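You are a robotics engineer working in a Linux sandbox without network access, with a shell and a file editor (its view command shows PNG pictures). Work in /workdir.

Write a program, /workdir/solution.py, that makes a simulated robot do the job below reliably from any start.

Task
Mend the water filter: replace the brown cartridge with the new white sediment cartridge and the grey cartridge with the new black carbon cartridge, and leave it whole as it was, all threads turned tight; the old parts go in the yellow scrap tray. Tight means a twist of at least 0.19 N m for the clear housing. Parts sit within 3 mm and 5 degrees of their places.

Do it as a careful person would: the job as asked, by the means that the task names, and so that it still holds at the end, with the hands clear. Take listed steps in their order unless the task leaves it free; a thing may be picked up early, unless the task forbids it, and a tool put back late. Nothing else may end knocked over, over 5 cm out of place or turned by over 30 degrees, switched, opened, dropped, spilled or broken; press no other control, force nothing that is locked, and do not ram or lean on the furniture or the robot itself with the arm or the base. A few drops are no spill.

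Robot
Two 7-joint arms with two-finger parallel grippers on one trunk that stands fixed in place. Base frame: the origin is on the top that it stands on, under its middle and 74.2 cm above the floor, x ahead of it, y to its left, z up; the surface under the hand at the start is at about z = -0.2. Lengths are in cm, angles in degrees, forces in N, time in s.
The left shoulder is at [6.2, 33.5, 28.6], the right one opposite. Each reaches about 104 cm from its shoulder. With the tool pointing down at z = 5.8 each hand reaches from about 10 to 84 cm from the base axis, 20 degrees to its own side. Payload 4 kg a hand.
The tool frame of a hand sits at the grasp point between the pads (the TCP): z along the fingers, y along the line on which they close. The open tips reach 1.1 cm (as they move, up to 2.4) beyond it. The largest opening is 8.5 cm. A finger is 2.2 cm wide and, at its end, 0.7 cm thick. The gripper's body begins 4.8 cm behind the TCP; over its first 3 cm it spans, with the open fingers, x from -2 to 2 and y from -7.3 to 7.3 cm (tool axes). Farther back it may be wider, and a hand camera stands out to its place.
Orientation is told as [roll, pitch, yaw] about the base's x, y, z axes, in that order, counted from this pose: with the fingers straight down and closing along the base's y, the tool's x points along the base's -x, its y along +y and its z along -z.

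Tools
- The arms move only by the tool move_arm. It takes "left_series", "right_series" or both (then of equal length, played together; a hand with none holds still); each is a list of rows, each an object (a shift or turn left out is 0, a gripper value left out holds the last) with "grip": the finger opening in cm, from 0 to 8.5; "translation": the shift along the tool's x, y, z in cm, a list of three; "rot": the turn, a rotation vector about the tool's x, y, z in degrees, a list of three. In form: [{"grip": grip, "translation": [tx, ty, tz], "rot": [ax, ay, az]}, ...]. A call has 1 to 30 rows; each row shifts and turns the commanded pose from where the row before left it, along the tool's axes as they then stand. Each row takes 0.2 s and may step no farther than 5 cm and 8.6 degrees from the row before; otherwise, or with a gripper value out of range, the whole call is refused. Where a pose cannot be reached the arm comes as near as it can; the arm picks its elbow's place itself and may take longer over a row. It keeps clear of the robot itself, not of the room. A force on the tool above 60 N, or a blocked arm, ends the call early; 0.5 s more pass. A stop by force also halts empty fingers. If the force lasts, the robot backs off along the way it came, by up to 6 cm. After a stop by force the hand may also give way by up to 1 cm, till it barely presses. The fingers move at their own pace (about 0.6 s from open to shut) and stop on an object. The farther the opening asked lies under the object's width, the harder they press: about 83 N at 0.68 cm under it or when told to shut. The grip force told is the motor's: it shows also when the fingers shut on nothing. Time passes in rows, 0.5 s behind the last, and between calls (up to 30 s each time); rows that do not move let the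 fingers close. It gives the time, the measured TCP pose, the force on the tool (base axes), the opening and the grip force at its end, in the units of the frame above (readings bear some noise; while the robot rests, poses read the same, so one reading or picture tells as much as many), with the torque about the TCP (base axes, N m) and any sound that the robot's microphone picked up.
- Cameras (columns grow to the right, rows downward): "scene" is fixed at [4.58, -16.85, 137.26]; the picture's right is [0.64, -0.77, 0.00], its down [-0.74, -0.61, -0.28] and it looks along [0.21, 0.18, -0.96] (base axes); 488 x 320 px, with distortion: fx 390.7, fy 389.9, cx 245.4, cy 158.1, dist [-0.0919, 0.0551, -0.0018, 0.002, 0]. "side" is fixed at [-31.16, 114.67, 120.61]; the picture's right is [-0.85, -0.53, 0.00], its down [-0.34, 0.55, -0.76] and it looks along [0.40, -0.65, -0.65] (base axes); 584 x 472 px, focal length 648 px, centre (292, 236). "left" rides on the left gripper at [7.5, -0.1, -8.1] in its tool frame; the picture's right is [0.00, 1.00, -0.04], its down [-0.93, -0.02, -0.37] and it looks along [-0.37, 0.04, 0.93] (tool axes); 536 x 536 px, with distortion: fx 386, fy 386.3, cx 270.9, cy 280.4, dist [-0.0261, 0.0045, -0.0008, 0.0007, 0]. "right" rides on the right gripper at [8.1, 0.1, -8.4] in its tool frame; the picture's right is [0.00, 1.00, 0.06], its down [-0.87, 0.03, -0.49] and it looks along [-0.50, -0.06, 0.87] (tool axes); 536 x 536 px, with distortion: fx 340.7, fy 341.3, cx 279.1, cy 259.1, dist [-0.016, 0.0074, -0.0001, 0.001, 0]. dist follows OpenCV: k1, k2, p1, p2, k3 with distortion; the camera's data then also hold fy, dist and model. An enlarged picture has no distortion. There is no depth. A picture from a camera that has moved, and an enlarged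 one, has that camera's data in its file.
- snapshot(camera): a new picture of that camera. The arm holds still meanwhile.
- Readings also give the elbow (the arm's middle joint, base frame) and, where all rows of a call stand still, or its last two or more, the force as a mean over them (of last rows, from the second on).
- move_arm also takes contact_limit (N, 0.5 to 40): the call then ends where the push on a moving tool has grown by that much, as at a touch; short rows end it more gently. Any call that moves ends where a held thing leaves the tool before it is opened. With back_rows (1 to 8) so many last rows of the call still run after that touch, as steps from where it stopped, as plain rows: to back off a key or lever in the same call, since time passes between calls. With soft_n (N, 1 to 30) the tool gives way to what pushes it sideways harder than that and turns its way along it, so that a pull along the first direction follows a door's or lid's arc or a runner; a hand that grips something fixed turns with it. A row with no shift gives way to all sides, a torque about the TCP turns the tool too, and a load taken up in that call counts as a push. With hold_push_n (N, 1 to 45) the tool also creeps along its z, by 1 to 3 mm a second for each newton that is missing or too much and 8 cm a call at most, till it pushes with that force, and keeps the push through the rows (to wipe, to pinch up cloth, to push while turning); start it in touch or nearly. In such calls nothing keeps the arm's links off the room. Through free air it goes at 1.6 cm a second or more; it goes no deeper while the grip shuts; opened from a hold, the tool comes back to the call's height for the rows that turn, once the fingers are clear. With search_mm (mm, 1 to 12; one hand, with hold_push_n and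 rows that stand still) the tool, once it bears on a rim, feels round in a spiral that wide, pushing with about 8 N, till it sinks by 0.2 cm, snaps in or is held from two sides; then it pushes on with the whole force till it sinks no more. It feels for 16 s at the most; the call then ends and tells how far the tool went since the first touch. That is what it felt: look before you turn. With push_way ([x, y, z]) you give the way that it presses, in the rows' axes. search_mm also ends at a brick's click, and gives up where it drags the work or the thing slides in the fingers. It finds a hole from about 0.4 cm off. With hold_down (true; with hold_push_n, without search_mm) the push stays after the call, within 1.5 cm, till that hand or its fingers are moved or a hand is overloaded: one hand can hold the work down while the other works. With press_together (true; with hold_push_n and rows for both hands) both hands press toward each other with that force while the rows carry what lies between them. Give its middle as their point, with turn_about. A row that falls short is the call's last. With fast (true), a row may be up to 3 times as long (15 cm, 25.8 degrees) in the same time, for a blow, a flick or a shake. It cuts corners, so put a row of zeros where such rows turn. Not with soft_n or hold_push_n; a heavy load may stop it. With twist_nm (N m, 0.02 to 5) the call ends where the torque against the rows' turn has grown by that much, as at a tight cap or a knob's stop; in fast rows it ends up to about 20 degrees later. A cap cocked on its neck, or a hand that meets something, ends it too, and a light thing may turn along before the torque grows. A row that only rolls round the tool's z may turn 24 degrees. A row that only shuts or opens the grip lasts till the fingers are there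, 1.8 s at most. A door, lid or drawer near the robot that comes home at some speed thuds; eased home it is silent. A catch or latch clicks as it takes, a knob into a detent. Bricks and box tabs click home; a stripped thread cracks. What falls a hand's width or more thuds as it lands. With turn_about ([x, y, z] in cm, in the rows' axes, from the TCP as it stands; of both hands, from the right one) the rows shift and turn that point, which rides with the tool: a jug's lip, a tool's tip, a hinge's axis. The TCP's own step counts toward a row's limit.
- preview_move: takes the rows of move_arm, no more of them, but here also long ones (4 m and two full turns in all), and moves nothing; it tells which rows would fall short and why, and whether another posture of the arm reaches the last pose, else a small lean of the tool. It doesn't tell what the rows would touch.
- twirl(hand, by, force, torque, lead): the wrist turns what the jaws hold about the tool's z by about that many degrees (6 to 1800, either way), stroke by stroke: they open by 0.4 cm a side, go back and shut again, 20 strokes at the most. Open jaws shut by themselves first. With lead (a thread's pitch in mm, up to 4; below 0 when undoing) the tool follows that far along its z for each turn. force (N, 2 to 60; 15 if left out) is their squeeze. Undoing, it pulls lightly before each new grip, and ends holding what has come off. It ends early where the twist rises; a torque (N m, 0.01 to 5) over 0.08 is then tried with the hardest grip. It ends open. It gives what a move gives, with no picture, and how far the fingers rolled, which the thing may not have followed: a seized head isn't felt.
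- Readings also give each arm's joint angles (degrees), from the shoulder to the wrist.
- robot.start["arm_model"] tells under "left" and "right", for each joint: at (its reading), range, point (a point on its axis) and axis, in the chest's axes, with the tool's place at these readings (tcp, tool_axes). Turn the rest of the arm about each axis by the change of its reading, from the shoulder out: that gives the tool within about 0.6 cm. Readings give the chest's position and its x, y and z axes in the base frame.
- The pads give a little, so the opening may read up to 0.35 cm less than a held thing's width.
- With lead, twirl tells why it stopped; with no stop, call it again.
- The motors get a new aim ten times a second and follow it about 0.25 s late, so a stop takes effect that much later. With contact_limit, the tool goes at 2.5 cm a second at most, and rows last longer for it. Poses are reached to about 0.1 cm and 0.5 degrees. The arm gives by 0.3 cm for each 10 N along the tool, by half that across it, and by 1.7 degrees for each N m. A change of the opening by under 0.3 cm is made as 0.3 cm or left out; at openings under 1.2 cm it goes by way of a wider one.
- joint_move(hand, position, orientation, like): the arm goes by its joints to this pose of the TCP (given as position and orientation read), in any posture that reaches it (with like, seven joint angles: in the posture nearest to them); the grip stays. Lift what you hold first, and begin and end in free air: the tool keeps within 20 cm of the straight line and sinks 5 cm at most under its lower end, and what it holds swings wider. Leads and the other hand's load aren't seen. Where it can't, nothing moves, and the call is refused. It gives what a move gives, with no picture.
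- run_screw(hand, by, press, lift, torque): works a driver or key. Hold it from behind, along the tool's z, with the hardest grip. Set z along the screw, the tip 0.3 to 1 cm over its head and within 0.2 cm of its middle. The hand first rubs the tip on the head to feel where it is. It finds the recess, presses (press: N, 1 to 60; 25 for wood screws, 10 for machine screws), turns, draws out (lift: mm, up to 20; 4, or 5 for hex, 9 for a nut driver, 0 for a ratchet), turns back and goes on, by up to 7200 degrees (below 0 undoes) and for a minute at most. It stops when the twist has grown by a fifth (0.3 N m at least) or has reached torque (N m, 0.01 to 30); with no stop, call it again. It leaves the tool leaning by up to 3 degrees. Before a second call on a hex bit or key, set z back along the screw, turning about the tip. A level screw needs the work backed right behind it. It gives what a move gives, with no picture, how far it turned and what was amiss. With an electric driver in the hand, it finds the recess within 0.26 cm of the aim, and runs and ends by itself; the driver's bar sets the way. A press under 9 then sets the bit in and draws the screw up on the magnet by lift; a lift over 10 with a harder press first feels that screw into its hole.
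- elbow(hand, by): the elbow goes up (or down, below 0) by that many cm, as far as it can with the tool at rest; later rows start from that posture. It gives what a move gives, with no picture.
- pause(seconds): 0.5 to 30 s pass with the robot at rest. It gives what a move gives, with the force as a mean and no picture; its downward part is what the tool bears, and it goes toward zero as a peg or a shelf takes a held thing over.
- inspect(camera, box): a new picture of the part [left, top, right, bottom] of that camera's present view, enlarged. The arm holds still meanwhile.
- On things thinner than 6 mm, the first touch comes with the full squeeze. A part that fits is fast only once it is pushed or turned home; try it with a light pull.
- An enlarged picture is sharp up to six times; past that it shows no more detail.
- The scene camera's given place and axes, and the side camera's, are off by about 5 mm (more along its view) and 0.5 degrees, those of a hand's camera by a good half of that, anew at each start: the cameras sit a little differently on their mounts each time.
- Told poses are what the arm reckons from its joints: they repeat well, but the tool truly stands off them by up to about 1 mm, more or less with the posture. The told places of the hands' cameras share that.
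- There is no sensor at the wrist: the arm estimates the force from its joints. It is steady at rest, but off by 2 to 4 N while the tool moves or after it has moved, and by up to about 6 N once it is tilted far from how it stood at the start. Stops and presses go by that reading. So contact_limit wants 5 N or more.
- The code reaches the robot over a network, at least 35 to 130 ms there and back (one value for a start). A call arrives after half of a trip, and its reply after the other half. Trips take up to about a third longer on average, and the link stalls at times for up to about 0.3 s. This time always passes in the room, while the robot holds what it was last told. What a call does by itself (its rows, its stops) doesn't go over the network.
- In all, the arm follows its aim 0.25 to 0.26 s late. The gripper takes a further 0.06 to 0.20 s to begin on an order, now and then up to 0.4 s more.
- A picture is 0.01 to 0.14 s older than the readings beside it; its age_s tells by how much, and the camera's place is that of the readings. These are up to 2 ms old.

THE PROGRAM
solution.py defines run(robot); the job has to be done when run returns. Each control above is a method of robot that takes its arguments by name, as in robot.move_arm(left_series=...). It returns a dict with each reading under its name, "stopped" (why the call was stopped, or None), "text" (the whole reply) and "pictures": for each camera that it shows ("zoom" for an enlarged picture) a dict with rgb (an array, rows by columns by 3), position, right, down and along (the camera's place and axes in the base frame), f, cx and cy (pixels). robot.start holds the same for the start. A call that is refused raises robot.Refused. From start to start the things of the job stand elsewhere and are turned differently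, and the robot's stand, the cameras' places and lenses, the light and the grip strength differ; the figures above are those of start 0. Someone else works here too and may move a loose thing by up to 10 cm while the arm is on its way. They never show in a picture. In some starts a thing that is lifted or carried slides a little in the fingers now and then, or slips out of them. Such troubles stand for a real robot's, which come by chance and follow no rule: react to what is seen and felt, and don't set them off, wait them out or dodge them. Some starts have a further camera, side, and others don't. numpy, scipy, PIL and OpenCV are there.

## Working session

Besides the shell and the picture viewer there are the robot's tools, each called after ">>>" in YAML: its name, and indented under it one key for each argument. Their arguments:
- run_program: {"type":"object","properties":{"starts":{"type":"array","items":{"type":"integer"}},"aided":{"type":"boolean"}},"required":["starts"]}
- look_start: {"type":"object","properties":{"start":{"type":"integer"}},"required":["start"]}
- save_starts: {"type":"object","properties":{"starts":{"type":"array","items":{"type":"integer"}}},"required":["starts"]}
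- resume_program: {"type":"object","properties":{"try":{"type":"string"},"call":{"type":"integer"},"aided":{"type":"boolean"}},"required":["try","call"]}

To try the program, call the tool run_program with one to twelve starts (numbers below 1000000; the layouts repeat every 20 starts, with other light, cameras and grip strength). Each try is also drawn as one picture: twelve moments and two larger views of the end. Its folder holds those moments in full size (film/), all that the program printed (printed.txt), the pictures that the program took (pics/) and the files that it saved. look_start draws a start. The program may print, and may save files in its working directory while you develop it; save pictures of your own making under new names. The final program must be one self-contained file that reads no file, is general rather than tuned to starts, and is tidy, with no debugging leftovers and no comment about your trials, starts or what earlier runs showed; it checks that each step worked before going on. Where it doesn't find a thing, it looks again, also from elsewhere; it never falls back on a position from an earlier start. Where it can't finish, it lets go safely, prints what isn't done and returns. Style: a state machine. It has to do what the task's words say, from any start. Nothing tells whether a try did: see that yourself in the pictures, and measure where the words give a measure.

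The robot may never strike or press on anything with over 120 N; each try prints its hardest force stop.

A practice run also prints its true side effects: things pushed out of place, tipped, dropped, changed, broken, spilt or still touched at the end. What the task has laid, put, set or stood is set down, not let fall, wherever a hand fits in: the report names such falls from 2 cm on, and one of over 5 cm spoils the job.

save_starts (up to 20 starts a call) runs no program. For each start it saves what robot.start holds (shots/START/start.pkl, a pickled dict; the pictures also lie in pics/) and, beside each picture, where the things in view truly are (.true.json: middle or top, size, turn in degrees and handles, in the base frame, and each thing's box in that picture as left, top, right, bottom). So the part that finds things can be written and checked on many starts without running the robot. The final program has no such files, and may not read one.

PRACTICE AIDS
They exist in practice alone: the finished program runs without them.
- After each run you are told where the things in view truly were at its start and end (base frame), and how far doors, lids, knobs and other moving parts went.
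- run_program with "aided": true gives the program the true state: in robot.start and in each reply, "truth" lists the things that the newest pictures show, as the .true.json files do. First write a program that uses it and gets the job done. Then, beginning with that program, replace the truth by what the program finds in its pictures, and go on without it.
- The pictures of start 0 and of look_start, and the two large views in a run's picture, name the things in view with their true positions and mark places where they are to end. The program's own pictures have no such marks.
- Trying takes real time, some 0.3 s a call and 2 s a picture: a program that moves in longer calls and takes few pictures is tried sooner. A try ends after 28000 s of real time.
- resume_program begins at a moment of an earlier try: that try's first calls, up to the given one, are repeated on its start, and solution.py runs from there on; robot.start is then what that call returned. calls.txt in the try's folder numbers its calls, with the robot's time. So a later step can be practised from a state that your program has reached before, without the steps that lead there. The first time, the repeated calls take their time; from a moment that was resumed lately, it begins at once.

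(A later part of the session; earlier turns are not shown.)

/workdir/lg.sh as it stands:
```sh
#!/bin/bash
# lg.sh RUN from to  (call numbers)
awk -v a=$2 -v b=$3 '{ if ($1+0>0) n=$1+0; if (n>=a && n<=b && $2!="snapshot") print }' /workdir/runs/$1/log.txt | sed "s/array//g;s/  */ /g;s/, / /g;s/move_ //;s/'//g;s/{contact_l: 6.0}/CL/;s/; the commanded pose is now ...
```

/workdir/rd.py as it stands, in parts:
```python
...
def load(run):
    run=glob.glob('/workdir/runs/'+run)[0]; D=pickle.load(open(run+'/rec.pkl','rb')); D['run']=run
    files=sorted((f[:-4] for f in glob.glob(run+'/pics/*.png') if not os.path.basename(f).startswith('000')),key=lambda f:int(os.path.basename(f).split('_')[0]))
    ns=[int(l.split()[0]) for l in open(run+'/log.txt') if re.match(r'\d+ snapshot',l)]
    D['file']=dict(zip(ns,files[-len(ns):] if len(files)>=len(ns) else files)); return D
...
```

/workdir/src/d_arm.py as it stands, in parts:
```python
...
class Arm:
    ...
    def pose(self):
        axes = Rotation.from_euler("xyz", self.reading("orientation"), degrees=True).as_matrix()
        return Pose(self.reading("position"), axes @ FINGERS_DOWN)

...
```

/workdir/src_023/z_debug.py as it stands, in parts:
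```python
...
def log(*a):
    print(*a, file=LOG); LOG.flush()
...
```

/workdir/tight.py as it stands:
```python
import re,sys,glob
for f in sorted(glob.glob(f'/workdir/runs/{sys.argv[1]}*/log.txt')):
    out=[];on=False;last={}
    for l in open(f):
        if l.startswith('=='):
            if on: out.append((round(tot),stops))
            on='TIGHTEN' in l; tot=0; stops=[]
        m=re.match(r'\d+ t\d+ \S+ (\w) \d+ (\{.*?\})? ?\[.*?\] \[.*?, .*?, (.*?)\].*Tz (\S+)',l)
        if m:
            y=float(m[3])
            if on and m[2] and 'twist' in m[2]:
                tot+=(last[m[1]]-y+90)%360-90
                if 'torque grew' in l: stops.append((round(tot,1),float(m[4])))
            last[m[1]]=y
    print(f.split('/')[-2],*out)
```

>>> run_program:
  starts: [229,210,231,233,234,235,236,237,238,239,245,247]
  aided: true

```text
start 229: the program ran to its end; ended at 1598 s after 657 calls; force stops 0; side effects: none; picture: runs/024_start229/film.png
truly, at the start (base frame, cm): white sediment cartridge middle [36.8, 39.5, 1.6], turned 0.0 degrees; black carbon cartridge middle [45.1, 26.5, 5.4], turned -129.0 degrees; blue end cap middle [37.6, 7.3, 15.0], turned -85.0 degrees; clear housing middle [37.6, 7.3, 10.9], turned -36.0 degrees; blue end cap middle [38.5, -3.4, 15.0], turned -85.0 degrees; clear housing middle [38.5, -3.4, 10.9], turned -2.0 degrees; brown cartridge middle [37.6, 7.3, 9.3], turned -85.0 degrees; grey cartridge middle [38.5, -3.4, 9.3], turned -85.0 degrees; scrap top [32.0, -24.6, 1.2], turned 90.0 degrees; water filter leaflet middle [57.5, -3.4, 13.1], turned -91.0 degrees; yellow scrap tray middle [32.0, -24.6, 2.1], turned 90.0 degrees; water filter base middle [38.2, 0.9, 8.1], turned -85.0 degrees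; grey board middle [32.2, 0.5, 0.3], turned -90.0 degrees
truly, at the end (base frame, cm): white sediment cartridge middle [37.9, 7.3, 9.3], turned 122.0 degrees; black carbon cartridge middle [38.7, -3.5, 9.3], turned -162.0 degrees; blue end cap middle [37.8, 7.2, 15.0], turned -150.0 degrees; clear housing middle [37.8, 7.2, 10.9], turned -41.0 degrees; blue end cap middle [38.7, -3.5, 15.0], turned -170.0 degrees; clear housing middle [38.7, -3.5, 10.9], turned 7.0 degrees; brown cartridge middle [29.3, -22.2, 5.8], turned -94.0 degrees; grey cartridge middle [34.8, -27.1, 5.8], turned 103.0 degrees; scrap top [32.1, -24.7, 1.2], turned 90.0 degrees
SCRAP: the grey cartridge slipped out of the fingers
The filter has its new cartridges and is closed tight; the old ones are in the tray.
real 2711 calls 657

start 210: the program ran to its end; ended at 1415 s after 592 calls; force stops 0; side effects: none; picture: runs/024_start210/film.png
truly, at the start (base frame, cm): white sediment cartridge middle [19.8, -2.6, 4.8], turned -138.0 degrees; black carbon cartridge middle [23.1, 11.6, 4.8], turned 44.0 degrees; blue end cap middle [42.9, 4.1, 14.1], turned 3.0 degrees; clear housing middle [42.9, 4.1, 10.0], turned 3.0 degrees; blue end cap middle [53.3, 4.8, 14.1], turned 3.0 degrees; clear housing middle [53.3, 4.8, 10.0], turned 3.0 degrees; brown cartridge middle [42.9, 4.1, 8.6], turned 3.0 degrees; grey cartridge middle [53.3, 4.8, 8.6], turned 3.0 degrees; scrap top [75.5, -3.7, 0.7], turned -22.0 degrees; water filter leaflet middle [51.5, 24.5, 12.5], turned -8.0 degrees; water filter base middle [49.2, 4.5, 7.3], turned 3.0 degrees; grey board middle [49.9, -1.9, -0.2], turned -7.0 degrees
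truly, at the end (base frame, cm): white sediment cartridge middle [42.9, 4.5, 8.6], turned -169.0 degrees; black carbon cartridge middle [53.4, 5.0, 8.6], turned 10.0 degrees; blue end cap middle [42.9, 4.4, 14.1], turned -66.0 degrees; clear housing middle [42.9, 4.4, 10.0], turned 61.0 degrees; blue end cap middle [53.3, 5.0, 14.1], turned -8.0 degrees; clear housing middle [53.3, 5.0, 10.0], turned 62.0 degrees; brown cartridge middle [71.2, -5.3, 5.2], turned 19.0 degrees; grey cartridge middle [77.4, -7.6, 5.2], turned -8.0 degrees; scrap top [75.5, -3.6, 0.7], turned -22.0 degrees; water filter leaflet middle [51.5, 24.5, 12.5], turned -8.0 degrees; water filter base middle [49.2, 4.7, 7.3], turned 3.0 degrees
The filter has its new cartridges and is closed tight; the old ones are in the tray.
real 2606 calls 592

start 231: the program ran to its end; ended at 1531 s after 648 calls; force stops 1, the hardest at 60 N; side effects: none; picture: runs/024_start231/film.png
truly, at the start (base frame, cm): white sediment cartridge middle [39.5, 25.6, 5.9], turned -76.0 degrees; black carbon cartridge middle [29.2, 10.2, 5.9], turned -28.0 degrees; blue end cap middle [39.4, 0.7, 16.3], turned -100.0 degrees; clear housing middle [39.4, 0.7, 11.9], turned -18.0 degrees; blue end cap middle [37.3, -10.8, 16.3], turned -100.0 degrees; clear housing middle [37.3, -10.8, 12.0], turned 107.0 degrees; brown cartridge middle [39.4, 0.7, 10.1], turned -100.0 degrees; grey cartridge middle [37.3, -10.8, 10.1], turned -100.0 degrees; scrap top [33.4, -31.2, 1.2], turned 75.0 degrees; water filter leaflet middle [57.6, -8.6, 13.1], turned -92.0 degrees; water filter base middle [38.1, -6.3, 8.7], turned -100.0 degrees; yellow scrap tray middle [33.4, -31.2, 2.0], turned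 75.0 degrees; grey board middle [32.2, -5.8, 0.3], turned -91.0 degrees
truly, at the end (base frame, cm): white sediment cartridge middle [44.8, -1.3, 10.1], turned -143.0 degrees; black carbon cartridge middle [39.1, -11.4, 10.1], turned -49.0 degrees; blue end cap middle [44.7, -1.2, 16.3], turned -160.0 degrees; clear housing middle [44.7, -1.2, 11.8], turned 174.0 degrees; blue end cap middle [39.0, -11.4, 16.3], turned -50.0 degrees; clear housing middle [39.0, -11.4, 11.8], turned 41.0 degrees; brown cartridge middle [37.3, -29.4, 6.3], turned 156.0 degrees; grey cartridge middle [29.6, -32.9, 6.3], turned 149.0 degrees; scrap top [33.4, -31.2, 1.2], turned 75.0 degrees; yellow scrap tray middle [33.4, -31.2, 2.0], turned 75.0 degrees
TIGHTEN: the hand was stopped while turning the housing
TIGHTEN: the filter is not where it was
The filter has its new cartridges and is closed tight; the old ones are in the tray.
real 2541 calls 648

start 233: the program ran to its end; ended at 1363 s after 591 calls; force stops 0; side effects: none; picture: runs/024_start233/film.png
truly, at the start (base frame, cm): white sediment cartridge middle [38.6, 28.0, 5.1], turned 83.0 degrees; black carbon cartridge middle [31.2, 20.8, 5.1], turned -127.0 degrees; blue end cap middle [34.2, 5.6, 14.1], turned -90.0 degrees; clear housing middle [34.2, 5.6, 10.2], turned -90.0 degrees; blue end cap middle [34.3, -4.5, 14.1], turned -90.0 degrees; clear housing middle [34.3, -4.5, 10.2], turned -90.0 degrees; brown cartridge middle [34.2, 5.6, 8.8], turned -90.0 degrees; grey cartridge middle [34.3, -4.5, 8.8], turned -90.0 degrees; scrap top [27.8, -23.8, 1.1], turned 97.0 degrees; water filter leaflet middle [53.0, -2.8, 13.0], turned -90.0 degrees; water filter base middle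 [34.3, -0.5, 7.6], turned -90.0 degrees; yellow scrap tray middle [27.8, -23.8, 1.9], turned 97.0 degrees; grey board middle [27.9, -0.4, 0.2], turned -92.0 degrees
truly, at the end (base frame, cm): white sediment cartridge middle [34.7, 5.3, 8.8], turned 47.0 degrees; black carbon cartridge middle [34.5, -4.8, 8.8], turned -166.0 degrees; blue end cap middle [34.8, 5.3, 14.1], turned -3.0 degrees; clear housing middle [34.8, 5.3, 10.2], turned 102.0 degrees; blue end cap middle [34.4, -4.9, 14.1], turned -21.0 degrees; clear housing middle [34.4, -4.9, 10.2], turned 103.0 degrees; brown cartridge middle [31.1, -20.9, 5.5], turned -133.0 degrees; grey cartridge middle [24.0, -27.3, 5.5], turned -124.0 degrees; scrap top [27.6, -23.7, 1.1], turned 96.0 degrees
The filter has its new cartridges and is closed tight; the old ones are in the tray.
real 2417 calls 591

start 234: the program ran to its end; ended at 1609 s after 654 calls; force stops 0; side effects: none; picture: runs/024_start234/film.png
truly, at the start (base frame, cm): white sediment cartridge middle [48.3, 23.9, 4.8], turned 145.0 degrees; black carbon cartridge middle [19.7, 27.6, 5.8], turned 139.0 degrees; blue end cap middle [34.7, 5.5, 16.2], turned -104.0 degrees; clear housing middle [34.7, 5.5, 11.8], turned 13.0 degrees; blue end cap middle [31.9, -5.8, 16.2], turned -104.0 degrees; clear housing middle [31.9, -5.8, 11.7], turned -104.0 degrees; brown cartridge middle [34.7, 5.5, 10.1], turned -104.0 degrees; grey cartridge middle [31.9, -5.8, 10.1], turned -104.0 degrees; scrap top [30.7, -26.9, 1.2], turned 97.0 degrees; water filter leaflet middle [54.0, -4.9, 13.1], turned -88.0 degrees; water filter base middle [33.0, -1.4, 8.7], turned -104.0 degrees; yellow scrap tray middle [30.7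, -26.9, 2.0], turned 97.0 degrees; grey board middle [27.6, -2.4, 0.3], turned -86.0 degrees
truly, at the end (base frame, cm): white sediment cartridge middle [34.9, 5.5, 10.1], turned 91.0 degrees; black carbon cartridge middle [32.1, -5.8, 10.1], turned -155.0 degrees; blue end cap middle [34.8, 5.5, 16.2], turned -155.0 degrees; clear housing middle [34.8, 5.5, 11.7], turned -111.0 degrees; blue end cap middle [32.0, -5.8, 16.2], turned -11.0 degrees; clear housing middle [32.0, -5.8, 11.7], turned -162.0 degrees; brown cartridge middle [27.2, -24.3, 6.2], turned -131.0 degrees; grey cartridge middle [34.1, -29.6, 6.2], turned 160.0 degrees; scrap top [30.7, -27.0, 1.2], turned 97.0 degrees
UNSCREW: there is no room to turn the housing
FIT: the white sediment cartridge slipped out of the fingers
The filter has its new cartridges and is closed tight; the old ones are in the tray.
real 2697 calls 654

start 235: the program ran to its end; ended at 1433 s after 585 calls; force stops 0; side effects: none; picture: runs/024_start235/film.png
truly, at the start (base frame, cm): white sediment cartridge middle [33.4, 24.6, 5.7], turned -130.0 degrees; black carbon cartridge middle [44.4, 24.0, 5.7], turned -137.0 degrees; blue end cap middle [40.3, 3.7, 15.8], turned -70.0 degrees; clear housing middle [40.3, 3.7, 11.6], turned 139.0 degrees; blue end cap middle [44.2, -7.1, 15.8], turned -70.0 degrees; clear housing middle [44.2, -7.1, 11.4], turned -70.0 degrees; brown cartridge middle [40.3, 3.7, 9.8], turned -70.0 degrees; grey cartridge middle [44.2, -7.1, 9.8], turned -70.0 degrees; scrap top [35.8, -23.0, 1.1], turned 164.0 degrees; yellow scrap tray middle [35.8, -23.0, 2.0], turned 164.0 degrees; water filter base middle [42.6, -2.8, 8.5], turned -70.0 degrees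; water filter leaflet middle [62.6, 4.1, 13.0], turned -87.0 degrees; grey board middle [35.8, 0.2, 0.2], turned -87.0 degrees
truly, at the end (base frame, cm): white sediment cartridge middle [40.5, 3.5, 9.8], turned -161.0 degrees; black carbon cartridge middle [44.3, -7.3, 9.8], turned -169.0 degrees; blue end cap middle [40.4, 3.5, 15.8], turned 1.0 degrees; clear housing middle [40.4, 3.5, 11.4], turned -89.0 degrees; blue end cap middle [44.3, -7.2, 15.8], turned -141.0 degrees; clear housing middle [44.3, -7.2, 11.4], turned -57.0 degrees; brown cartridge middle [33.8, -19.9, 6.1], turned -94.0 degrees; grey cartridge middle [37.4, -26.5, 6.1], turned -101.0 degrees; scrap top [35.8, -23.1, 1.1], turned 164.0 degrees; red gift box left inner wall middle [12.6, -76.3, -0.1], turned to -0.0 degrees (shut 90.0, open 0.0)
truly, parts that move: red gift box left inner wall turns from 90 (shut) to 0 (open) degrees: -0 at the start, -0 to -0 on the way, -0 at the end
The filter has its new cartridges and is closed tight; the old ones are in the tray.
real 2473 calls 585

start 236: the program ran to its end; ended at 1595 s after 669 calls; force stops 0; side effects: none; picture: runs/024_start236/film.png
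truly, at the start (base frame, cm): white sediment cartridge middle [38.7, 3.9, 4.7], turned -163.0 degrees; black carbon cartridge middle [33.6, 13.0, 4.7], turned -76.0 degrees; blue end cap middle [35.7, -10.2, 14.4], turned -95.0 degrees; clear housing middle [35.7, -10.2, 10.4], turned 150.0 degrees; blue end cap middle [34.7, -21.0, 14.4], turned -95.0 degrees; clear housing middle [34.7, -21.0, 10.2], turned -95.0 degrees; brown cartridge middle [35.7, -10.2, 8.6], turned -95.0 degrees; grey cartridge middle [34.7, -21.0, 8.6], turned -95.0 degrees; scrap top [27.8, -39.9, 0.4], turned -7.0 degrees; water filter leaflet middle [57.9, -13.6, 12.3], turned -93.0 degrees; water filter base middle [35.1, -16.8, 7.3], turned -95.0 degrees; yellow scrap tray middle [27.8, -39.9, 1.2], turned -7.0 degrees; grey board middle [31.9, -14.6, -0.5], turned -95.0 degrees
truly, at the end (base frame, cm): white sediment cartridge middle [36.0, -10.5, 8.6], turned 174.0 degrees; black carbon cartridge middle [34.9, -21.4, 8.6], turned -100.0 degrees; blue end cap middle [36.0, -10.4, 14.4], turned -142.0 degrees; clear housing middle [36.0, -10.4, 10.2], turned 134.0 degrees; blue end cap middle [35.0, -21.3, 14.4], turned -64.0 degrees; clear housing middle [35.0, -21.3, 10.2], turned 29.0 degrees; brown cartridge middle [30.6, -37.6, 5.1], turned -74.0 degrees; grey cartridge middle [25.4, -42.5, 5.1], turned -138.0 degrees; scrap top [28.0, -40.1, 0.4], turned -7.0 degrees; yellow scrap tray middle [28.0, -40.1, 1.2], turned -7.0 degrees
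truly, parts that move: red gift box left lid wing turns from 90 (shut) to 0 (open) degrees: 0 at the start, 0 to 0 on the way, 0 at the end; red gift box left back ear turns from 90 (shut) to 0 (open) degrees: 0 at the start, 0 to 0 on the way, 0 at the end
SCRAP: something is in the way of setting the part down
FIT: the blue end cap is not where it was
The filter has its new cartridges and is closed tight; the old ones are in the tray.
real 2780 calls 669

start 237: the program ran to its end; ended at 1464 s after 602 calls; force stops 0; side effects: none; picture: runs/024_start237/film.png
truly, at the start (base frame, cm): white sediment cartridge middle [29.3, 24.3, 4.6], turned -64.0 degrees; black carbon cartridge middle [44.0, 20.4, 4.6], turned -7.0 degrees; blue end cap middle [39.4, 1.3, 14.0], turned -87.0 degrees; clear housing middle [39.4, 1.3, 9.9], turned -87.0 degrees; blue end cap middle [39.9, -9.2, 14.0], turned -87.0 degrees; clear housing middle [39.9, -9.2, 9.9], turned -87.0 degrees; brown cartridge middle [39.4, 1.3, 8.4], turned -87.0 degrees; grey cartridge middle [39.9, -9.2, 8.4], turned -87.0 degrees; scrap top [38.6, -29.1, 0.5], turned 96.0 degrees; water filter base middle [39.7, -5.0, 7.2], turned -87.0 degrees; yellow scrap tray middle [38.6, -29.1, 1.3], turned 96.0 degrees; grey board middle [35.8, -1.7, -0.4], turned -86.0 degrees; water filter leaflet middle [61.8, -1.6, 12.4], turned -87.0 degrees
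truly, at the end (base frame, cm): white sediment cartridge middle [39.4, 1.5, 8.4], turned -84.0 degrees; black carbon cartridge middle [39.9, -9.2, 8.4], turned -28.0 degrees; blue end cap middle [39.5, 1.4, 14.0], turned 6.0 degrees; clear housing middle [39.5, 1.4, 9.9], turned 28.0 degrees; blue end cap middle [40.0, -9.1, 14.0], turned -25.0 degrees; clear housing middle [40.0, -9.1, 9.9], turned 9.0 degrees; brown cartridge middle [42.1, -31.8, 5.0], turned -120.0 degrees; grey cartridge middle [34.8, -26.0, 5.0], turned -64.0 degrees; scrap top [38.6, -29.0, 0.5], turned 96.0 degrees
The filter has its new cartridges and is closed tight; the old ones are in the tray.
real 2531 calls 602

start 238: the program ran to its end; ended at 1674 s after 648 calls; force stops 0; side effects: none; picture: runs/024_start238/film.png
truly, at the start (base frame, cm): white sediment cartridge middle [42.4, 29.3, 5.7], turned -113.0 degrees; black carbon cartridge middle [34.0, 42.8, 4.7], turned 18.0 degrees; blue end cap middle [37.9, 7.2, 16.0], turned -98.0 degrees; clear housing middle [37.9, 7.2, 11.6], turned -98.0 degrees; blue end cap middle [36.3, -4.2, 16.0], turned -98.0 degrees; clear housing middle [36.3, -4.2, 11.8], turned 151.0 degrees; brown cartridge middle [37.9, 7.2, 9.9], turned -98.0 degrees; grey cartridge middle [36.3, -4.2, 9.9], turned -98.0 degrees; scrap top [29.6, -23.7, 1.1], turned 88.0 degrees; water filter base middle [36.9, 0.3, 8.6], turned -98.0 degrees; water filter leaflet middle [56.5, -0.3, 13.0], turned -93.0 degrees; yellow scrap tray middle [29.6, -23.7, 1.9], turned 88.0 degrees; grey board middle [30.5, 2.1, 0.2], turned -92.0 degrees
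truly, at the end (base frame, cm): white sediment cartridge middle [38.0, 7.4, 9.9], turned -157.0 degrees; black carbon cartridge middle [36.4, -4.2, 9.9], turned -47.0 degrees; blue end cap middle [38.0, 7.3, 16.0], turned -152.0 degrees; clear housing middle [38.0, 7.3, 11.6], turned -2.0 degrees; blue end cap middle [36.3, -4.2, 16.0], turned -157.0 degrees; clear housing middle [36.3, -4.2, 11.6], turned -23.0 degrees; brown cartridge middle [26.1, -20.6, 6.1], turned -137.0 degrees; grey cartridge middle [33.0, -26.5, 6.1], turned 173.0 degrees; scrap top [29.7, -23.6, 1.1], turned 88.0 degrees
UNSCREW: there is no room to turn the housing
UNSCREW: there is no room to turn the housing
UNSCREW: there is no room to turn the housing
The filter has its new cartridges and is closed tight; the old ones are in the tray.
real 2633 calls 648

start 239: the program ran to its end; ended at 1432 s after 564 calls; force stops 0; side effects: none; picture: runs/024_start239/film.png
truly, at the start (base frame, cm): white sediment cartridge middle [40.1, 25.0, 5.3], turned 144.0 degrees; black carbon cartridge middle [43.1, 36.5, 5.3], turned 41.0 degrees; blue end cap middle [42.2, 6.0, 15.5], turned -105.0 degrees; clear housing middle [42.2, 6.0, 11.1], turned -105.0 degrees; blue end cap middle [39.1, -5.0, 15.5], turned -105.0 degrees; clear housing middle [39.1, -5.0, 11.1], turned -105.0 degrees; brown cartridge middle [42.2, 6.0, 9.5], turned -105.0 degrees; grey cartridge middle [39.1, -5.0, 9.5], turned -105.0 degrees; scrap top [38.0, -25.1, 0.8], turned -176.0 degrees; water filter leaflet middle [61.9, 4.9, 12.7], turned -84.0 degrees; water filter base middle [40.4, -0.6, 8.1], turned -105.0 degrees; grey board middle [35.9, 2.0, -0.1], turned -86.0 degrees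; yellow scrap tray middle [38.0, -25.1, 1.6], turned -176.0 degrees
truly, at the end (base frame, cm): white sediment cartridge middle [42.5, 6.2, 9.5], turned 111.0 degrees; black carbon cartridge middle [39.4, -4.9, 9.5], turned -4.0 degrees; blue end cap middle [42.4, 6.2, 15.5], turned -73.0 degrees; clear housing middle [42.4, 6.2, 11.1], turned -94.0 degrees; blue end cap middle [39.4, -4.9, 15.5], turned 17.0 degrees; clear housing middle [39.4, -4.9, 11.1], turned -51.0 degrees; brown cartridge middle [35.5, -22.2, 5.7], turned -161.0 degrees; grey cartridge middle [40.4, -27.9, 5.7], turned 128.0 degrees; scrap top [38.1, -25.1, 0.8], turned -176.0 degrees; red gift box left inner wall middle [14.5, -75.1, -0.4], turned to -0.0 degrees (shut 90.0, open 0.0)
truly, parts that move: red gift box left inner wall turns from 90 (shut) to 0 (open) degrees: -0 at the start, -0 to -0 on the way, -0 at the end
The filter has its new cartridges and is closed tight; the old ones are in the tray.
real 2629 calls 564

start 245: the program ran to its end; ended at 1453 s after 583 calls; force stops 0; side effects: none; picture: runs/024_start245/film.png
truly, at the start (base frame, cm): white sediment cartridge middle [30.1, 18.8, 5.3], turned -41.0 degrees; black carbon cartridge middle [29.9, 31.0, 5.3], turned 83.0 degrees; blue end cap middle [33.5, 3.5, 15.2], turned -92.0 degrees; clear housing middle [33.5, 3.5, 11.1], turned 80.0 degrees; blue end cap middle [33.1, -7.6, 15.2], turned -92.0 degrees; clear housing middle [33.1, -7.6, 10.9], turned -92.0 degrees; brown cartridge middle [33.5, 3.5, 9.3], turned -92.0 degrees; grey cartridge middle [33.1, -7.6, 9.3], turned -92.0 degrees; scrap top [25.4, -28.9, 0.8], turned 93.0 degrees; water filter leaflet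 middle [52.8, -2.7, 12.7], turned -92.0 degrees; water filter base middle [33.3, -3.2, 8.0], turned -92.0 degrees; grey board middle [27.8, -1.9, 0.0], turned -92.0 degrees; yellow scrap tray middle [25.4, -28.9, 1.6], turned 93.0 degrees
truly, at the end (base frame, cm): white sediment cartridge middle [33.7, 3.5, 9.3], turned -49.0 degrees; black carbon cartridge middle [33.3, -7.6, 9.3], turned 23.0 degrees; blue end cap middle [33.6, 3.5, 15.2], turned 169.0 degrees; clear housing middle [33.6, 3.5, 10.9], turned -122.0 degrees; blue end cap middle [33.2, -7.6, 15.2], turned -34.0 degrees; clear housing middle [33.2, -7.6, 10.9], turned 90.0 degrees; brown cartridge middle [21.6, -26.4, 5.7], turned -118.0 degrees; grey cartridge middle [29.5, -31.7, 5.7], turned 140.0 degrees; scrap top [25.4, -28.9, 0.8], turned 93.0 degrees; yellow scrap tray middle [25.4, -28.9, 1.6], turned 93.0 degrees
FIT: the blue end cap is not where it was
FIT: the fingers touched something on their way to the blue end cap
The filter has its new cartridges and is closed tight; the old ones are in the tray.
real 2441 calls 583

start 247: the program ran to its end; ended at 1494 s after 605 calls; force stops 0; side effects: none; picture: runs/024_start247/film.png
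truly, at the start (base frame, cm): white sediment cartridge middle [36.8, 25.1, 4.8], turned -82.0 degrees; black carbon cartridge middle [60.1, 20.1, 1.1], turned 83.0 degrees; blue end cap middle [37.4, -0.8, 14.1], turned -80.0 degrees; clear housing middle [37.4, -0.8, 10.1], turned -10.0 degrees; blue end cap middle [39.2, -11.1, 14.1], turned -80.0 degrees; clear housing middle [39.2, -11.1, 10.2], turned 52.0 degrees; brown cartridge middle [37.4, -0.8, 8.6], turned -80.0 degrees; grey cartridge middle [39.2, -11.1, 8.6], turned -80.0 degrees; scrap top [32.2, -29.3, 0.7], turned 77.0 degrees; water filter leaflet middle [60.7, -7.4, 12.6], turned -99.0 degrees; water filter base middle [38.5, -7.0, 7.4], turned -80.0 degrees; yellow scrap tray middle [32.2, -29.3, 1.5], turned 77.0 degrees; grey board middle [35.0, -3.7, -0.2], turned -97.0 degrees
truly, at the end (base frame, cm): white sediment cartridge middle [37.6, -0.7, 8.6], turned -115.0 degrees; black carbon cartridge middle [39.4, -11.1, 8.6], turned 145.0 degrees; blue end cap middle [37.5, -0.8, 14.1], turned -98.0 degrees; clear housing middle [37.5, -0.8, 10.1], turned 44.0 degrees; blue end cap middle [39.4, -11.0, 14.1], turned -121.0 degrees; clear housing middle [39.4, -11.0, 10.1], turned 105.0 degrees; brown cartridge middle [29.4, -25.4, 5.2], turned -123.0 degrees; grey cartridge middle [34.9, -33.3, 5.2], turned -56.0 degrees; scrap top [32.2, -29.3, 0.7], turned 77.0 degrees; yellow scrap tray middle [32.2, -29.3, 1.5], turned 77.0 degrees
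The filter has its new cartridges and is closed tight; the old ones are in the tray.
real 2436 calls 604
```

```bash
cd /workdir && grep -c leant runs/024_*/log.txt | grep -v ":0"; grep -c REFUSED runs/024_*/log.txt | grep -v ":0"; cat > sb.sh <<'E'
#!/bin/bash
# sb.sh RUN pattern before [width]
grep -v snapshot /workdir/runs/$1/log.txt | grep -m1 -B$3 -A${5:-0} "SETBACK.*$2" | sed "s/array//g;s/  */ /g;s/, / /g;s/move_ //;s/'//g;s/{contact_l: 6.0}/CL/;s/; the commanded pose.*//;s/ ([a-z]* hand)//" | cut -c1-${4:-190}
E
chmod +x sb.sh; ./sb.sh 024_start231 "stopped while" 30 200 4
```

```text
runs/024_start247/log.txt:1
526 t1225 r 14 CL [34.45 -47.04 17.69] [0.0 -0.2 155.9] F [-1.0 -1.0 2.0] Tz 0.06 w 8.13 g 0 j3 -1 j7 2 
 SEE clear housing 0.4 moved [-0.02 0.03 -0.32] ERR (([ 0.14 -0.  -0.27]) 0)
528 t1226 r 1 [34.4 -46.94 16.81] [0.3 0.2 155.9] F [-0.8 -1.3 2.2] Tz 0.15 w 8.13 g 0 j3 -1 j7 1 
529 t1229 r 12 CL [34.49 -47.0 11.07] [-0.2 0.2 156.0] F [0.3 0.6 2.4] Tz 0.05 w 8.13 g 0 j3 -1 j7 2 
530 t1230 r 1 [34.48 -47.01 11.08] [-0.2 0.3 156.5] F [0.5 0.3 2.1] Tz 0.02 w 6.15 g 81 j3 -1 j7 3 
531 t1234 r 12 [34.47 -47.04 33.47] [-0.2 0.2 156.5] F [0.1 0.0 -0.9] Tz -0.19 w 6.15 g 81 j3 0 j7 3 
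 SEE load clear housing 0.3 moved [ 0. -0. -0.25] 0.0 ERR (([ 0.03 -0.01 0.03]) 0)
533 t1237 joint r 0 [37.36 -10.75 33.34] [0.0 -0.1 -143.9] F [0.7 -0.5 0.6] Tz -0.04 w 6.15 g 81 j3 -2 j7 1 
 SEE load clear housing 0.18 moved [-0. -0. -0.1] 0.0 ERR (([ 0.07 -0.09 -0.04]) 0)
535 t1244 joint r 0 [37.44 -10.74 33.29] [0.0 -0.2 -24.2] F [0.5 -0.5 0.3] Tz -0.02 w 6.15 g 80 j3 -19 j7 117 
 SEE load clear housing 0.21 moved [-0. -0. -0.05] 0.0 ERR (([ 0.09 -0.01 -0.14]) 0)
 SEE filter 0.75 moved [ 0.08 -0.24] ERR [-0.06 0.02 0.08 -0.01]
537 t1245 r 1 [37.45 -11.07 31.48] [-0.1 0.5 -23.8] F [-0.2 0.4 1.9] Tz -0.02 w 6.15 g 81 j3 -19 j7 118 
538 t1247 r 5 CL [37.43 -10.91 29.21] [0.1 0.3 -24.3] F [-0.2 0.3 0.9] Tz -0.04 w 6.15 g 81 j3 -19 j7 117 
539 t1250 r 11 CL [37.51 -11.07 27.68] [0.2 0.2 -24.3] F [-0.6 0.9 1.4] Tz 0.07 w 6.15 g 81 j3 -19 j7 117 
540 t1254 r 20 CL [37.47 -11.05 17.95] [-0.2 0.5 -24.3] F [0.1 0.6 2.0] Tz 0.04 w 6.15 g 81 j3 -18 j7 113 
541 t1256 r 20 CL [37.34 -10.99 16.93] [-0.1 0.4 -24.3] F [-2.0 2.3 1.9] Tz 0.08 w 6.15 g 81 j3 -18 j7 113 stopped in row 8: the force on the tool changed by as much as was asked
542 t1258 r 6 CL [37.34 -10.99 16.93] [-0.1 0.4 -24.3] F [-1.9 2.3 2.0] Tz 0.06 w 6.15 g 80 j3 -18 j7 113 stopped in row 4: the force on the tool changed by as much as was asked
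543 t1264 r 4 {hold_push: 8 search_mm: 4} [37.34 -10.99 16.93] [-0.1 0.3 -24.7] F [-0.5 1.1 2.1] Tz 0.11 w 6.15 g 81 j3 -18 j7 112 stopped in row 4: it sank and bears again or is held from two sides
== TIGHTEN (clear housing 1) fitter right real 2104 cpu 61
544 t1270 r 30 {twist_nm: 0.5} [37.4 -10.94 16.87] [-0.1 0.4 -84.7] F [3.1 0.7 -2.2] Tz 0.03 w 6.15 g 81 j3 -5 j7 59 
545 t1277 r 30 {twist_nm: 0.5} [37.48 -10.96 16.82] [-0.3 0.5 -145.0] F [4.5 0.2 -2.6] Tz 0.15 w 6.15 g 81 j3 10 j7 5 
546 t1280 r 12 {twist_nm: 0.5} [37.49 -11.0 16.79] [-0.3 0.4 -168.9] F [3.9 0.2 -2.5] Tz 0.08 w 6.15 g 81 j3 15 j7 -16 
547 t1281 r 1 [37.48 -11.01 16.8] [-0.3 0.4 -168.9] F [-0.3 0.2 0.6] Tz 0.0 w 7.59 g 0 j3 15 j7 -16 
548 t1284 r 12 [37.27 -11.01 16.88] [-0.4 0.3 -24.3] F [0.1 -0.9 0.4] Tz -0.09 w 7.59 g 0 j3 -19 j7 112 
549 t1285 r 1 [37.53 -10.99 16.92] [0.0 0.0 -24.5] F [-0.7 -1.0 0.4] Tz -0.13 w 7.59 g 0 j3 -19 j7 112 
550 t1286 r 1 [37.49 -11.05 17.0] [-0.1 -0.1 -24.5] F [-1.7 -2.5 1.8] Tz -0.15 w 6.12 g 79 j3 -19 j7 112 
551 t1293 r 30 {twist_nm: 0.5} [37.43 -11.12 16.93] [-0.1 0.1 -84.6] F [-4.5 -1.9 1.0] Tz 0.17 w 6.12 g 80 j3 -6 j7 58 
552 t1300 r 30 {twist_nm: 0.5} [37.37 -11.09 16.88] [-0.2 0.1 -144.4] F [-4.8 -1.6 2.3] Tz -0.06 w 6.12 g 79 j3 9 j7 5 
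553 t1303 r 12 {twist_nm: 0.5} [38.18 -11.03 16.95] [1.4 -0.7 -167.2] F [14.1 1.5 1.7] Tz -0.13 w 6.21 g 84 j3 14 j7 -16 stopped in row 12: the force on the tool passed its limit at 60 N (the readings
SETBACK the hand was stopped while turning the housing
== RECOVER (clear housing 1) fitter right real 2208 cpu 61
554 t1305 r 1 [38.33 -11.06 16.92] [0.9 -1.2 -167.3] F [0.4 0.5 1.2] Tz 0.05 w 7.65 g 0 j3 14 j7 -15 [stops so far: 1 the hardest at 60 N]
555 t1306 r 4 [37.23 -11.24 24.4] [-0.4 0.1 -166.4] F [-0.4 -0.2 -0.4] Tz -0.07 w 7.65 g 0 j3 14 j7 -17 [stops so far: 1 the hardest at 60 N]
== TIGHTEN (clear housing 1) fitter right real 2214 cpu 61
```

```bash
cd /workdir && ./sb.sh 024_start236 "in the way" 9; echo; ./sb.sh 024_start245 "touched" 7; echo; grep -B1 "no room to turn" runs/024_start23[48]/log.txt | grep hold | cut -c1-150; grep -B1 hold_push runs/024_start238/log.txt | grep contact_l | head -4 | cut -c1-110
```

```text
 SEE load brown cartridge 0.27 moved [-0. -0. 0.] 0.0 ERR (([ 0.08 -0.  -0.25]) 0)
 SEE tray 0.86 moved [ 0.04 0.13 -0.57] ERR (([ 0.01 -0.04 -0.89]) ([0.1  0.12 0.03]))
268 t620 joint r 0 [30.02 -43.2 26.4] [0.0 -0.2 165.0] F [-0.3 -0.8 0.7] Tz -0.02 w 3.71 g 39 j3 2 j7 8 
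 SEE load brown cartridge 0.24 moved [ 0. 0. -0.] 0.0 ERR (([ 0.07 -0.03 -0.33]) 0)
270 t627 r 30 CL [30.02 -43.18 11.73] [0.0 -0.2 164.9] F [-2.1 -1.3 0.9] Tz 0.05 w 3.71 g 38 j3 3 j7 10 
271 t629 r 9 CL [29.97 -43.24 7.25] [0.0 -0.2 164.9] F [-1.2 -1.5 0.3] Tz 0.03 w 3.71 g 38 j3 2 j7 11 
272 t631 r 22 CL [29.99 -43.25 7.2] [0.0 -0.1 164.9] F [-1.5 -2.1 1.3] Tz -0.1 w 3.71 g 38 j3 2 j7 11 stopped in row 3: the force on the tool changed by as much as was asked
273 t632 r 7 CL [29.99 -43.25 7.2] [0.0 -0.1 164.9] F [-1.5 -2.0 1.2] Tz -0.08 w 3.71 g 39 j3 2 j7 11 stopped in row 4: the force on the tool changed by as much as was asked
 SEE load brown cartridge 0.26 moved [0. 0. 0.] 0.0 ERR (([ 0.06 0.02 -0.23]) 0)
SETBACK something is in the way of setting the part down

398 t942 joint r 0 [47.33 -43.03 23.33] [0.1 0.0 120.0] F [-0.5 2.0 0.2] Tz 0.14 w 5.23 g 0 j3 1 j7 -46 
399 t948 r 30 CL [47.34 -43.01 8.55] [0.1 0.0 120.1] F [-0.3 2.2 0.6] Tz 0.14 w 5.23 g 0 j3 1 j7 -45 
400 t950 r 5 CL [47.33 -42.99 6.13] [0.1 0.0 120.1] F [-0.9 2.1 0.5] Tz 0.15 w 5.23 g 0 j3 1 j7 -45 
 SEE blue end cap 0.62 moved [ 0.01 -0.02 0.09] ERR (([ 0.07 -0.05 0.12]) 0)
402 t951 r 1 [47.42 -43.14 5.46] [0.1 0.0 120.1] F [-0.7 1.8 -0.3] Tz 0.18 w 5.23 g 0 j3 1 j7 -45 
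403 t953 r 6 CL [47.44 -43.08 3.6] [-0.3 -0.3 120.0] F [0.2 1.0 0.8] Tz -0.07 w 5.23 g 0 j3 1 j7 -44 stopped in row 6: the force on the tool changed by as much as was asked
404 t955 r 6 CL [47.4 -43.05 3.52] [-0.4 -0.5 120.0] F [0.1 0.9 0.6] Tz 0.01 w 5.23 g 0 j3 1 j7 -44 stopped in row 4: the force on the tool changed by as much as was asked
SETBACK the fingers touched something on their way to the blue end cap

71 t203 move_ r 2 {'contact_l': 6.0} [32.34, 1.08, 8.19] [48.0, -15.2, -55.0] F [-1.2, 0.9, 0.4] Tz -0.05 w 0.
137 t349 move_ r 2 {'contact_l': 6.0} [32.4, 1.2, 8.24] [48.0, -14.9, -54.8] F [-1.7, 1.0, 1.1] Tz -0.2 w 0.0 
154 t401 move_ r 2 {'contact_l': 6.0} [32.33, 1.22, 8.19] [48.2, -15.2, -54.7] F [-1.3, 1.4, 1.4] Tz -0.16 w 0
169 t453 move_ l 2 {'contact_l': 6.0} [32.42, 2.27, 8.5] [41.8, 0.2, -98.0] F [0.7, 0.5, -0.7] Tz 0.21 w 0.0 g
```

```bash
cd /workdir && grep -E "hold_push': 30" runs/024_start231/log.txt | cut -c1-170; ./lg.sh 024_start231 556 566 200; grep -E "^(4[6-9][0-9]|5[0-2][0-9]) .*(twist|r 12 )" runs/024_start231/log.txt | sed "s/{'twist_nm': 0.5}//;s/, / /g" | cut -c1-110 | head -30; python3 - <<'E'
import pickle
D=pickle.load(open('/workdir/runs/024_start231/rec.pkl','rb'))
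for v in D['views']:
    if 440<v['n']<562: r=v['reading']; print(v['n'],v['cam'],r['left_position'],r['left_orientation'],r['left_contact_force'],r['left_joint angles'])
E
grep leant runs/024_start247/log.txt | cut -c1-250
```

```text
70 t200 move_ l 11 {'hold_push': 30.0} [33.72, -3.56, 7.09] [-50.7, -14.5, 52.4] F [-1.0, 3.8, 28.3] Tz 0.12 w 0.0 g 64 j3 -8 j7 -74  
476 t1058 move_ l 11 {'hold_push': 30.0} [33.65, -3.64, 7.05] [-52.2, -13.1, 52.2] F [-1.1, 4.4, 30.4] Tz 0.06 w 0.0 g 66 j3 -8 j7 -78  
597 t1401 move_ l 11 {'hold_push': 30.0} [37.68, -5.01, 7.22] [43.4, -11.3, -73.3] F [-1.6, 1.2, 30.2] Tz 0.0 w 0.0 g 69 j3 5 j7 106  ['stops so far: 1, the hardest at 60
556 t1309 joint r 0 [37.03 -38.29 31.36] [-1.8 -0.6 159.5] F [1.5 0.5 1.1] Tz -0.19 w 7.65 g 0 j3 9 j7 -8 [stops so far: 1 the hardest at 60 N]
557 t1312 joint r 0 [19.78 -52.62 36.99] [-0.1 0.0 125.2] F [0.8 0.9 0.7] Tz -0.08 w 7.65 g 0 j3 0 j7 0 [stops so far: 1 the hardest at 60 N]
558 t1315 l 9 [33.71 -3.71 24.45] [-52.6 -12.8 51.8] F [0.2 1.1 1.8] Tz -0.12 w 0.0 g 0 j3 -6 j7 -35 [stops so far: 1 the hardest at 60 N]
559 t1316 l 1 [33.7 -3.74 24.42] [-52.7 -12.7 51.8] F [0.6 0.7 1.1] Tz -0.1 w 8.52 g 0 j3 -6 j7 -35 [stops so far: 1 the hardest at 60 N]
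560 t1320 joint l 0 [43.79 3.22 25.53] [-37.6 -18.3 83.8] F [-0.2 1.6 1.4] Tz -0.11 w 8.52 g 0 j3 -5 j7 7 [stops so far: 1 the hardest at 60 N]
561 t1323 joint l 0 [38.61 -5.2 25.92] [-0.1 -0.2 79.9] F [0.1 -0.5 1.3] Tz -0.05 w 8.52 g 0 j3 1 j7 51 [stops so far: 1 the hardest at 60 N]
563 t1326 joint l 0 [33.13 -7.25 25.89] [0.1 -20.0 19.9] F [1.1 -1.0 2.1] Tz 0.0 w 8.52 g 0 j3 0 j7 84 [stops so far: 1 the hardest at 60 N]
SETBACK the filter is not where it was
 SEE filter 0.1 moved [0. 0.] ERR [-5.05 1.7 -1.48 0.4 ]
== RECOVER (clear housing 1) fitter right real 2227 cpu 61
== RELOCATE (clear housing 1) fitter right real 2227 cpu 61
565 t1327 l 1 [33.16 -7.24 25.88] [0.1 -20.0 20.0] F [1.1 -1.0 2.1] Tz 0.0 w 8.52 g 0 j3 0 j7 84 [stops so far: 1 the hardest at 60 N]
566 t1328 joint l 0 [38.59 -5.29 25.95] [0.1 -0.1 40.0] F [0.8 2.8 0.5] Tz -0.07 w 8.52 g 0 j3 -1 j7 90 [stops so far: 1 the hardest at 60 N]
461 t1019 move_ r 12 {'contact_l': 6.0} [48.45 -40.94 10.96] [0.0 -0.1 168.0] F [0.0 0.5 2.9] Tz 0.09 w 8.13 g
463 t1023 move_ r 12  [48.51 -40.97 33.52] [0.0 -0.1 168.0] F [-0.5 1.3 -0.4] Tz -0.2 w 6.12 g 75 j3 1 j7 -1  
489 t1106 move_ r 30  [39.48 0.74 16.76] [0.0 -0.1 -119.3] F [-0.7 0.3 7.8] Tz -0.06 w 6.03 g 88 j3 -19 j7 6  
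490 t1113 move_ r 30  [39.54 0.63 16.71] [-0.3 0.0 -179.6] F [-0.2 0.3 6.5] Tz -0.08 w 6.03 g 88 j3 -3 j7 -46 
491 t1116 move_ r 12  [39.61 0.57 16.66] [0.0 1.0 156.5] F [6.8 7.4 1.8] Tz 0.04 w 6.03 g 89 j3 4 j7 -68  
493 t1121 move_ r 12  [39.34 0.7 16.37] [0.5 -0.8 -59.5] F [-0.2 0.3 1.8] Tz -0.06 w 7.59 g 0 j3 -35 j7 54  
496 t1132 move_ r 30  [39.72 0.63 16.4] [-0.2 0.2 -119.4] F [2.1 -2.0 1.3] Tz 0.03 w 6.15 g 82 j3 -20 j7 5  
497 t1138 move_ r 30  [39.84 0.5 16.35] [-0.3 0.1 -179.9] F [3.2 -4.5 1.0] Tz -0.07 w 6.15 g 82 j3 -4 j7 -46  
498 t1141 move_ r 12  [39.79 0.43 16.32] [-0.3 0.0 156.2] F [1.2 -4.0 1.1] Tz 0.17 w 6.15 g 82 j3 2 j7 -67  
500 t1146 move_ r 12  [39.63 0.72 16.4] [-0.5 0.1 -59.4] F [-0.5 0.3 0.0] Tz -0.22 w 7.59 g 0 j3 -35 j7 56  
503 t1158 move_ r 30  [39.73 0.71 16.4] [-0.1 0.2 -119.5] F [2.4 -0.6 1.3] Tz 0.02 w 6.12 g 80 j3 -19 j7 5  
504 t1164 move_ r 30  [39.85 0.49 16.39] [-0.2 0.1 -179.8] F [4.5 -4.0 1.3] Tz 0.03 w 6.12 g 79 j3 -4 j7 -46  
505 t1167 move_ r 12  [39.78 0.43 16.36] [-0.3 0.5 156.3] F [4.1 -3.5 1.0] Tz -0.08 w 6.12 g 80 j3 3 j7 -67  
507 t1172 move_ r 12  [39.52 0.71 16.37] [0.4 -0.1 -59.6] F [-0.2 -0.2 0.9] Tz 0.03 w 7.56 g 0 j3 -34 j7 56  
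510 t1180 move_ r 30  [39.74 0.72 16.38] [-0.4 0.0 -119.8] F [2.2 -2.1 2.0] Tz 0.06 w 6.09 g 79 j3 -19 j7 6  
511 t1187 move_ r 30  [39.87 0.5 16.33] [-0.4 0.3 -179.8] F [4.4 -6.5 0.4] Tz -0.11 w 6.09 g 79 j3 -3 j7 -46  
512 t1190 move_ r 12  [39.83 0.4 16.28] [-0.3 0.5 156.0] F [5.1 -6.5 0.6] Tz -0.04 w 6.09 g 79 j3 3 j7 -67  
514 t1195 move_ r 12  [39.53 0.73 16.36] [-0.1 0.1 -59.5] F [-1.0 -0.2 1.7] Tz 0.07 w 7.65 g 0 j3 -36 j7 55  
517 t1203 move_ r 30  [39.72 0.75 16.39] [-0.3 0.1 -119.3] F [2.8 -1.6 1.5] Tz 0.18 w 6.15 g 79 j3 -20 j7 5  
518 t1205 move_ r 30  [39.77 0.72 16.38] [-0.3 0.1 -129.4] F [0.8 -0.9 1.5] Tz 0.14 w 6.15 g 79 j3 -18 j7 -4 s
519 t1206 move_ r 30  [39.77 0.72 16.38] [-0.3 0.1 -129.5] F [0.2 -0.4 1.6] Tz 0.04 w 6.15 g 80 j3 -18 j7 -4 s
529 t1229 move_ r 12 {'contact_l': 6.0} [34.49 -47.0 11.07] [-0.2 0.2 156.0] F [0.3 0.6 2.4] Tz 0.05 w 8.13 g 
456 right [19.77, 52.71, 36.99] [0.2, 0.0, -124.8] [0.7, -0.3, 1.4] [-55.3, -10.1, 0.2, 103.8, -0.2, 86.2, 0.4]
459 right [19.78, 52.71, 36.99] [0.2, 0.0, -124.8] [0.7, -0.1, 1.4] [-55.3, -10.1, 0.2, 103.8, -0.2, 86.2, 0.4]
464 right [19.78, 52.7, 36.99] [0.2, 0.0, -124.8] [0.7, -0.1, 1.4] [-55.3, -10.1, 0.2, 103.8, -0.2, 86.2, 0.4]
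469 left [38.44, -5.12, 25.96] [0.1, 0.1, 39.8] [0.2, 0.0, 0.6] [49.8, 28.2, 0.7, 78.0, -0.5, 73.9, 91.2]
471 left [32.93, -3.14, 25.92] [0.0, -20.1, -20.3] [-0.1, 0.9, 0.4] [62.0, 12.2, -0.2, 105.7, 17.9, 48.4, 127.8]
479 right [33.65, -3.62, 7.04] [-52.5, -12.7, 52.0] [-0.8, 5.2, 29.6] [70.4, 49.6, -8.5, 142.3, 134.2, 66.2, -78.7]
481 right [33.65, -3.63, 7.04] [-52.6, -12.7, 52.0] [-0.8, 5.2, 29.8] [70.4, 49.6, -8.5, 142.3, 134.2, 66.2, -78.7]
524 right [33.73, -3.74, 7.05] [-52.7, -12.7, 52.0] [0.2, 2.4, 29.7] [70.2, 49.7, -8.6, 142.2, 134.2, 66.4, -78.7]
527 right [33.73, -3.75, 7.05] [-52.7, -12.7, 52.0] [0.1, 2.3, 29.8] [70.2, 49.7, -8.6, 142.2, 134.3, 66.4, -78.7]
532 right [33.73, -3.75, 7.05] [-52.7, -12.7, 52.0] [0.2, 2.4, 29.7] [70.2, 49.7, -8.7, 142.2, 134.3, 66.4, -78.7]
534 right [33.73, -3.75, 7.05] [-52.7, -12.7, 52.0] [0.3, 2.3, 29.6] [70.2, 49.7, -8.7, 142.2, 134.3, 66.4, -78.7]
536 right [33.72, -3.75, 7.05] [-52.7, -12.7, 52.0] [0.3, 2.3, 29.8] [70.2, 49.7, -8.7, 142.2, 134.3, 66.4, -78.7]
```

```bash
cd /workdir && ls runs/024_start231/film runs/024_start231; grep -E "^(59[0-9]|6[0-9][0-9]) .*twist" runs/024_start231/log.txt | sed "s/{'twist_nm': 0.5}//;s/, / /g" | cut -c1-100; grep leant runs/024_start247/log.txt | cut -c1-250; grep -B1 REFUSED runs/024_start247/log.txt | cut -c1-330; python3 tight.py 024
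```

```text
runs/024_start231:
calls.txt
film
film.png
log.txt
pics
printed.txt
rec.pkl
solution.py

runs/024_start231/film:
00_0s.png
01_38s.png
02_100s.png
03_159s.png
04_260s.png
05_358s.png
06_552s.png
07_760s.png
08_941s.png
09_1106s.png
10_1369s.png
11_1531s.png
608 t1428 move_ r 30  [39.04 -11.47 16.54] [0.2 0.1 132.2] F [-2.4 -1.7 1.3] Tz 0.03 w 6.15 g 80 j3 
609 t1434 move_ r 30  [38.93 -11.52 16.48] [0.4 0.0 72.2] F [-2.1 -2.9 0.5] Tz 0.1 w 6.15 g 81 j3 12
610 t1437 move_ r 12  [38.9 -11.49 16.48] [0.5 0.1 47.9] F [-2.4 -2.9 1.3] Tz 0.1 w 6.15 g 81 j3 18 
615 t1450 move_ r 30  [39.05 -11.48 16.56] [-0.1 0.2 132.1] F [-1.4 -1.2 0.1] Tz 0.1 w 6.0 g 89 j3 -
616 t1457 move_ r 30  [38.94 -11.51 16.5] [0.0 0.1 72.1] F [-3.3 -1.5 2.0] Tz 0.13 w 6.0 g 89 j3 12 
617 t1460 move_ r 12  [38.9 -11.49 16.48] [0.0 0.1 48.1] F [-3.0 -0.1 1.0] Tz 0.09 w 6.0 g 89 j3 18 
622 t1473 move_ r 30  [39.02 -11.45 16.59] [-0.4 -0.4 132.3] F [0.4 -1.3 1.3] Tz 0.15 w 6.15 g 83 j3
623 t1476 move_ r 30  [38.98 -11.46 16.57] [-0.5 -0.4 109.1] F [-0.7 0.7 0.9] Tz 0.18 w 6.15 g 83 j3
624 t1478 move_ r 30  [38.98 -11.46 16.57] [-0.5 -0.4 109.1] F [-0.5 1.2 0.8] Tz 0.08 w 6.15 g 82 j3
SETBACK the robot refused a call (it found no way there; nothing moved)
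REFUSED joint_move {'hand': 'right', 'position': [40.94270107695051, 12.838331631248048, 26.24239208932041], 'orientation': [-1.2722218725854067e-14, -45.16503542150992, -30.000000000000036], 'like': [74.35455803271363, 44.317174161812, -0.0, 65.50118169919749, 43.5408862246565, 85.77650761874062, 66.04761479778662]} the robot r
024_start210 (808, [(808.4, -0.05), (808.4, -0.02)]) (802, [(802.0, -0.12), (802.1, -0.17)])
024_start229 (861, [(861.0, 0.11), (861.4, 0.33), (861.4, 0.29)]) (863, [(863.0, 0.26), (863.1, 0.22)])
024_start231 (646, [(645.9, 0.14), (646.0, 0.04)]) (287, []) (0, []) (371, [(371.3, 0.18), (371.3, 0.08)])
024_start233 (656, [(656.3, 0.14), (656.3, 0.14)]) (654, [(653.9, 0.09), (654.0, 0.03)])
024_start234 (927, [(926.6, 0.29), (926.6, 0.29)]) (841, [(841.1, 0.19), (841.2, 0.08)])
024_start235 (828, [(828.4, -0.01), (828.4, -0.02)]) (828, [(828.2, 0.08), (828.3, -0.03)])
024_start236 (865, [(864.2, -0.28), (864.8, -0.16)]) (864, [(863.8, 0.09), (863.8, 0.06)])
024_start237 (751, [(751.0, 0.32), (751.1, 0.22)]) (749, [(748.5, 0.23), (748.6, 0.13)])
024_start238 (809, [(809.3, 0.0), (809.3, -0.01)]) (885, [(884.8, -0.1), (884.9, -0.13)])
024_start239 (806, [(806.1, 0.04), (806.2, 0.04)]) (806, [(806.3, 0.06), (806.4, 0.09)])
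024_start245 (706, [(705.9, 0.23), (705.9, 0.21)]) (705, [(704.5, 0.03), (704.5, 0.05)])
024_start247 (807, [(807.3, 0.14), (807.3, 0.19)]) (806, [(806.0, 0.17), (806.1, 0.15)])
```

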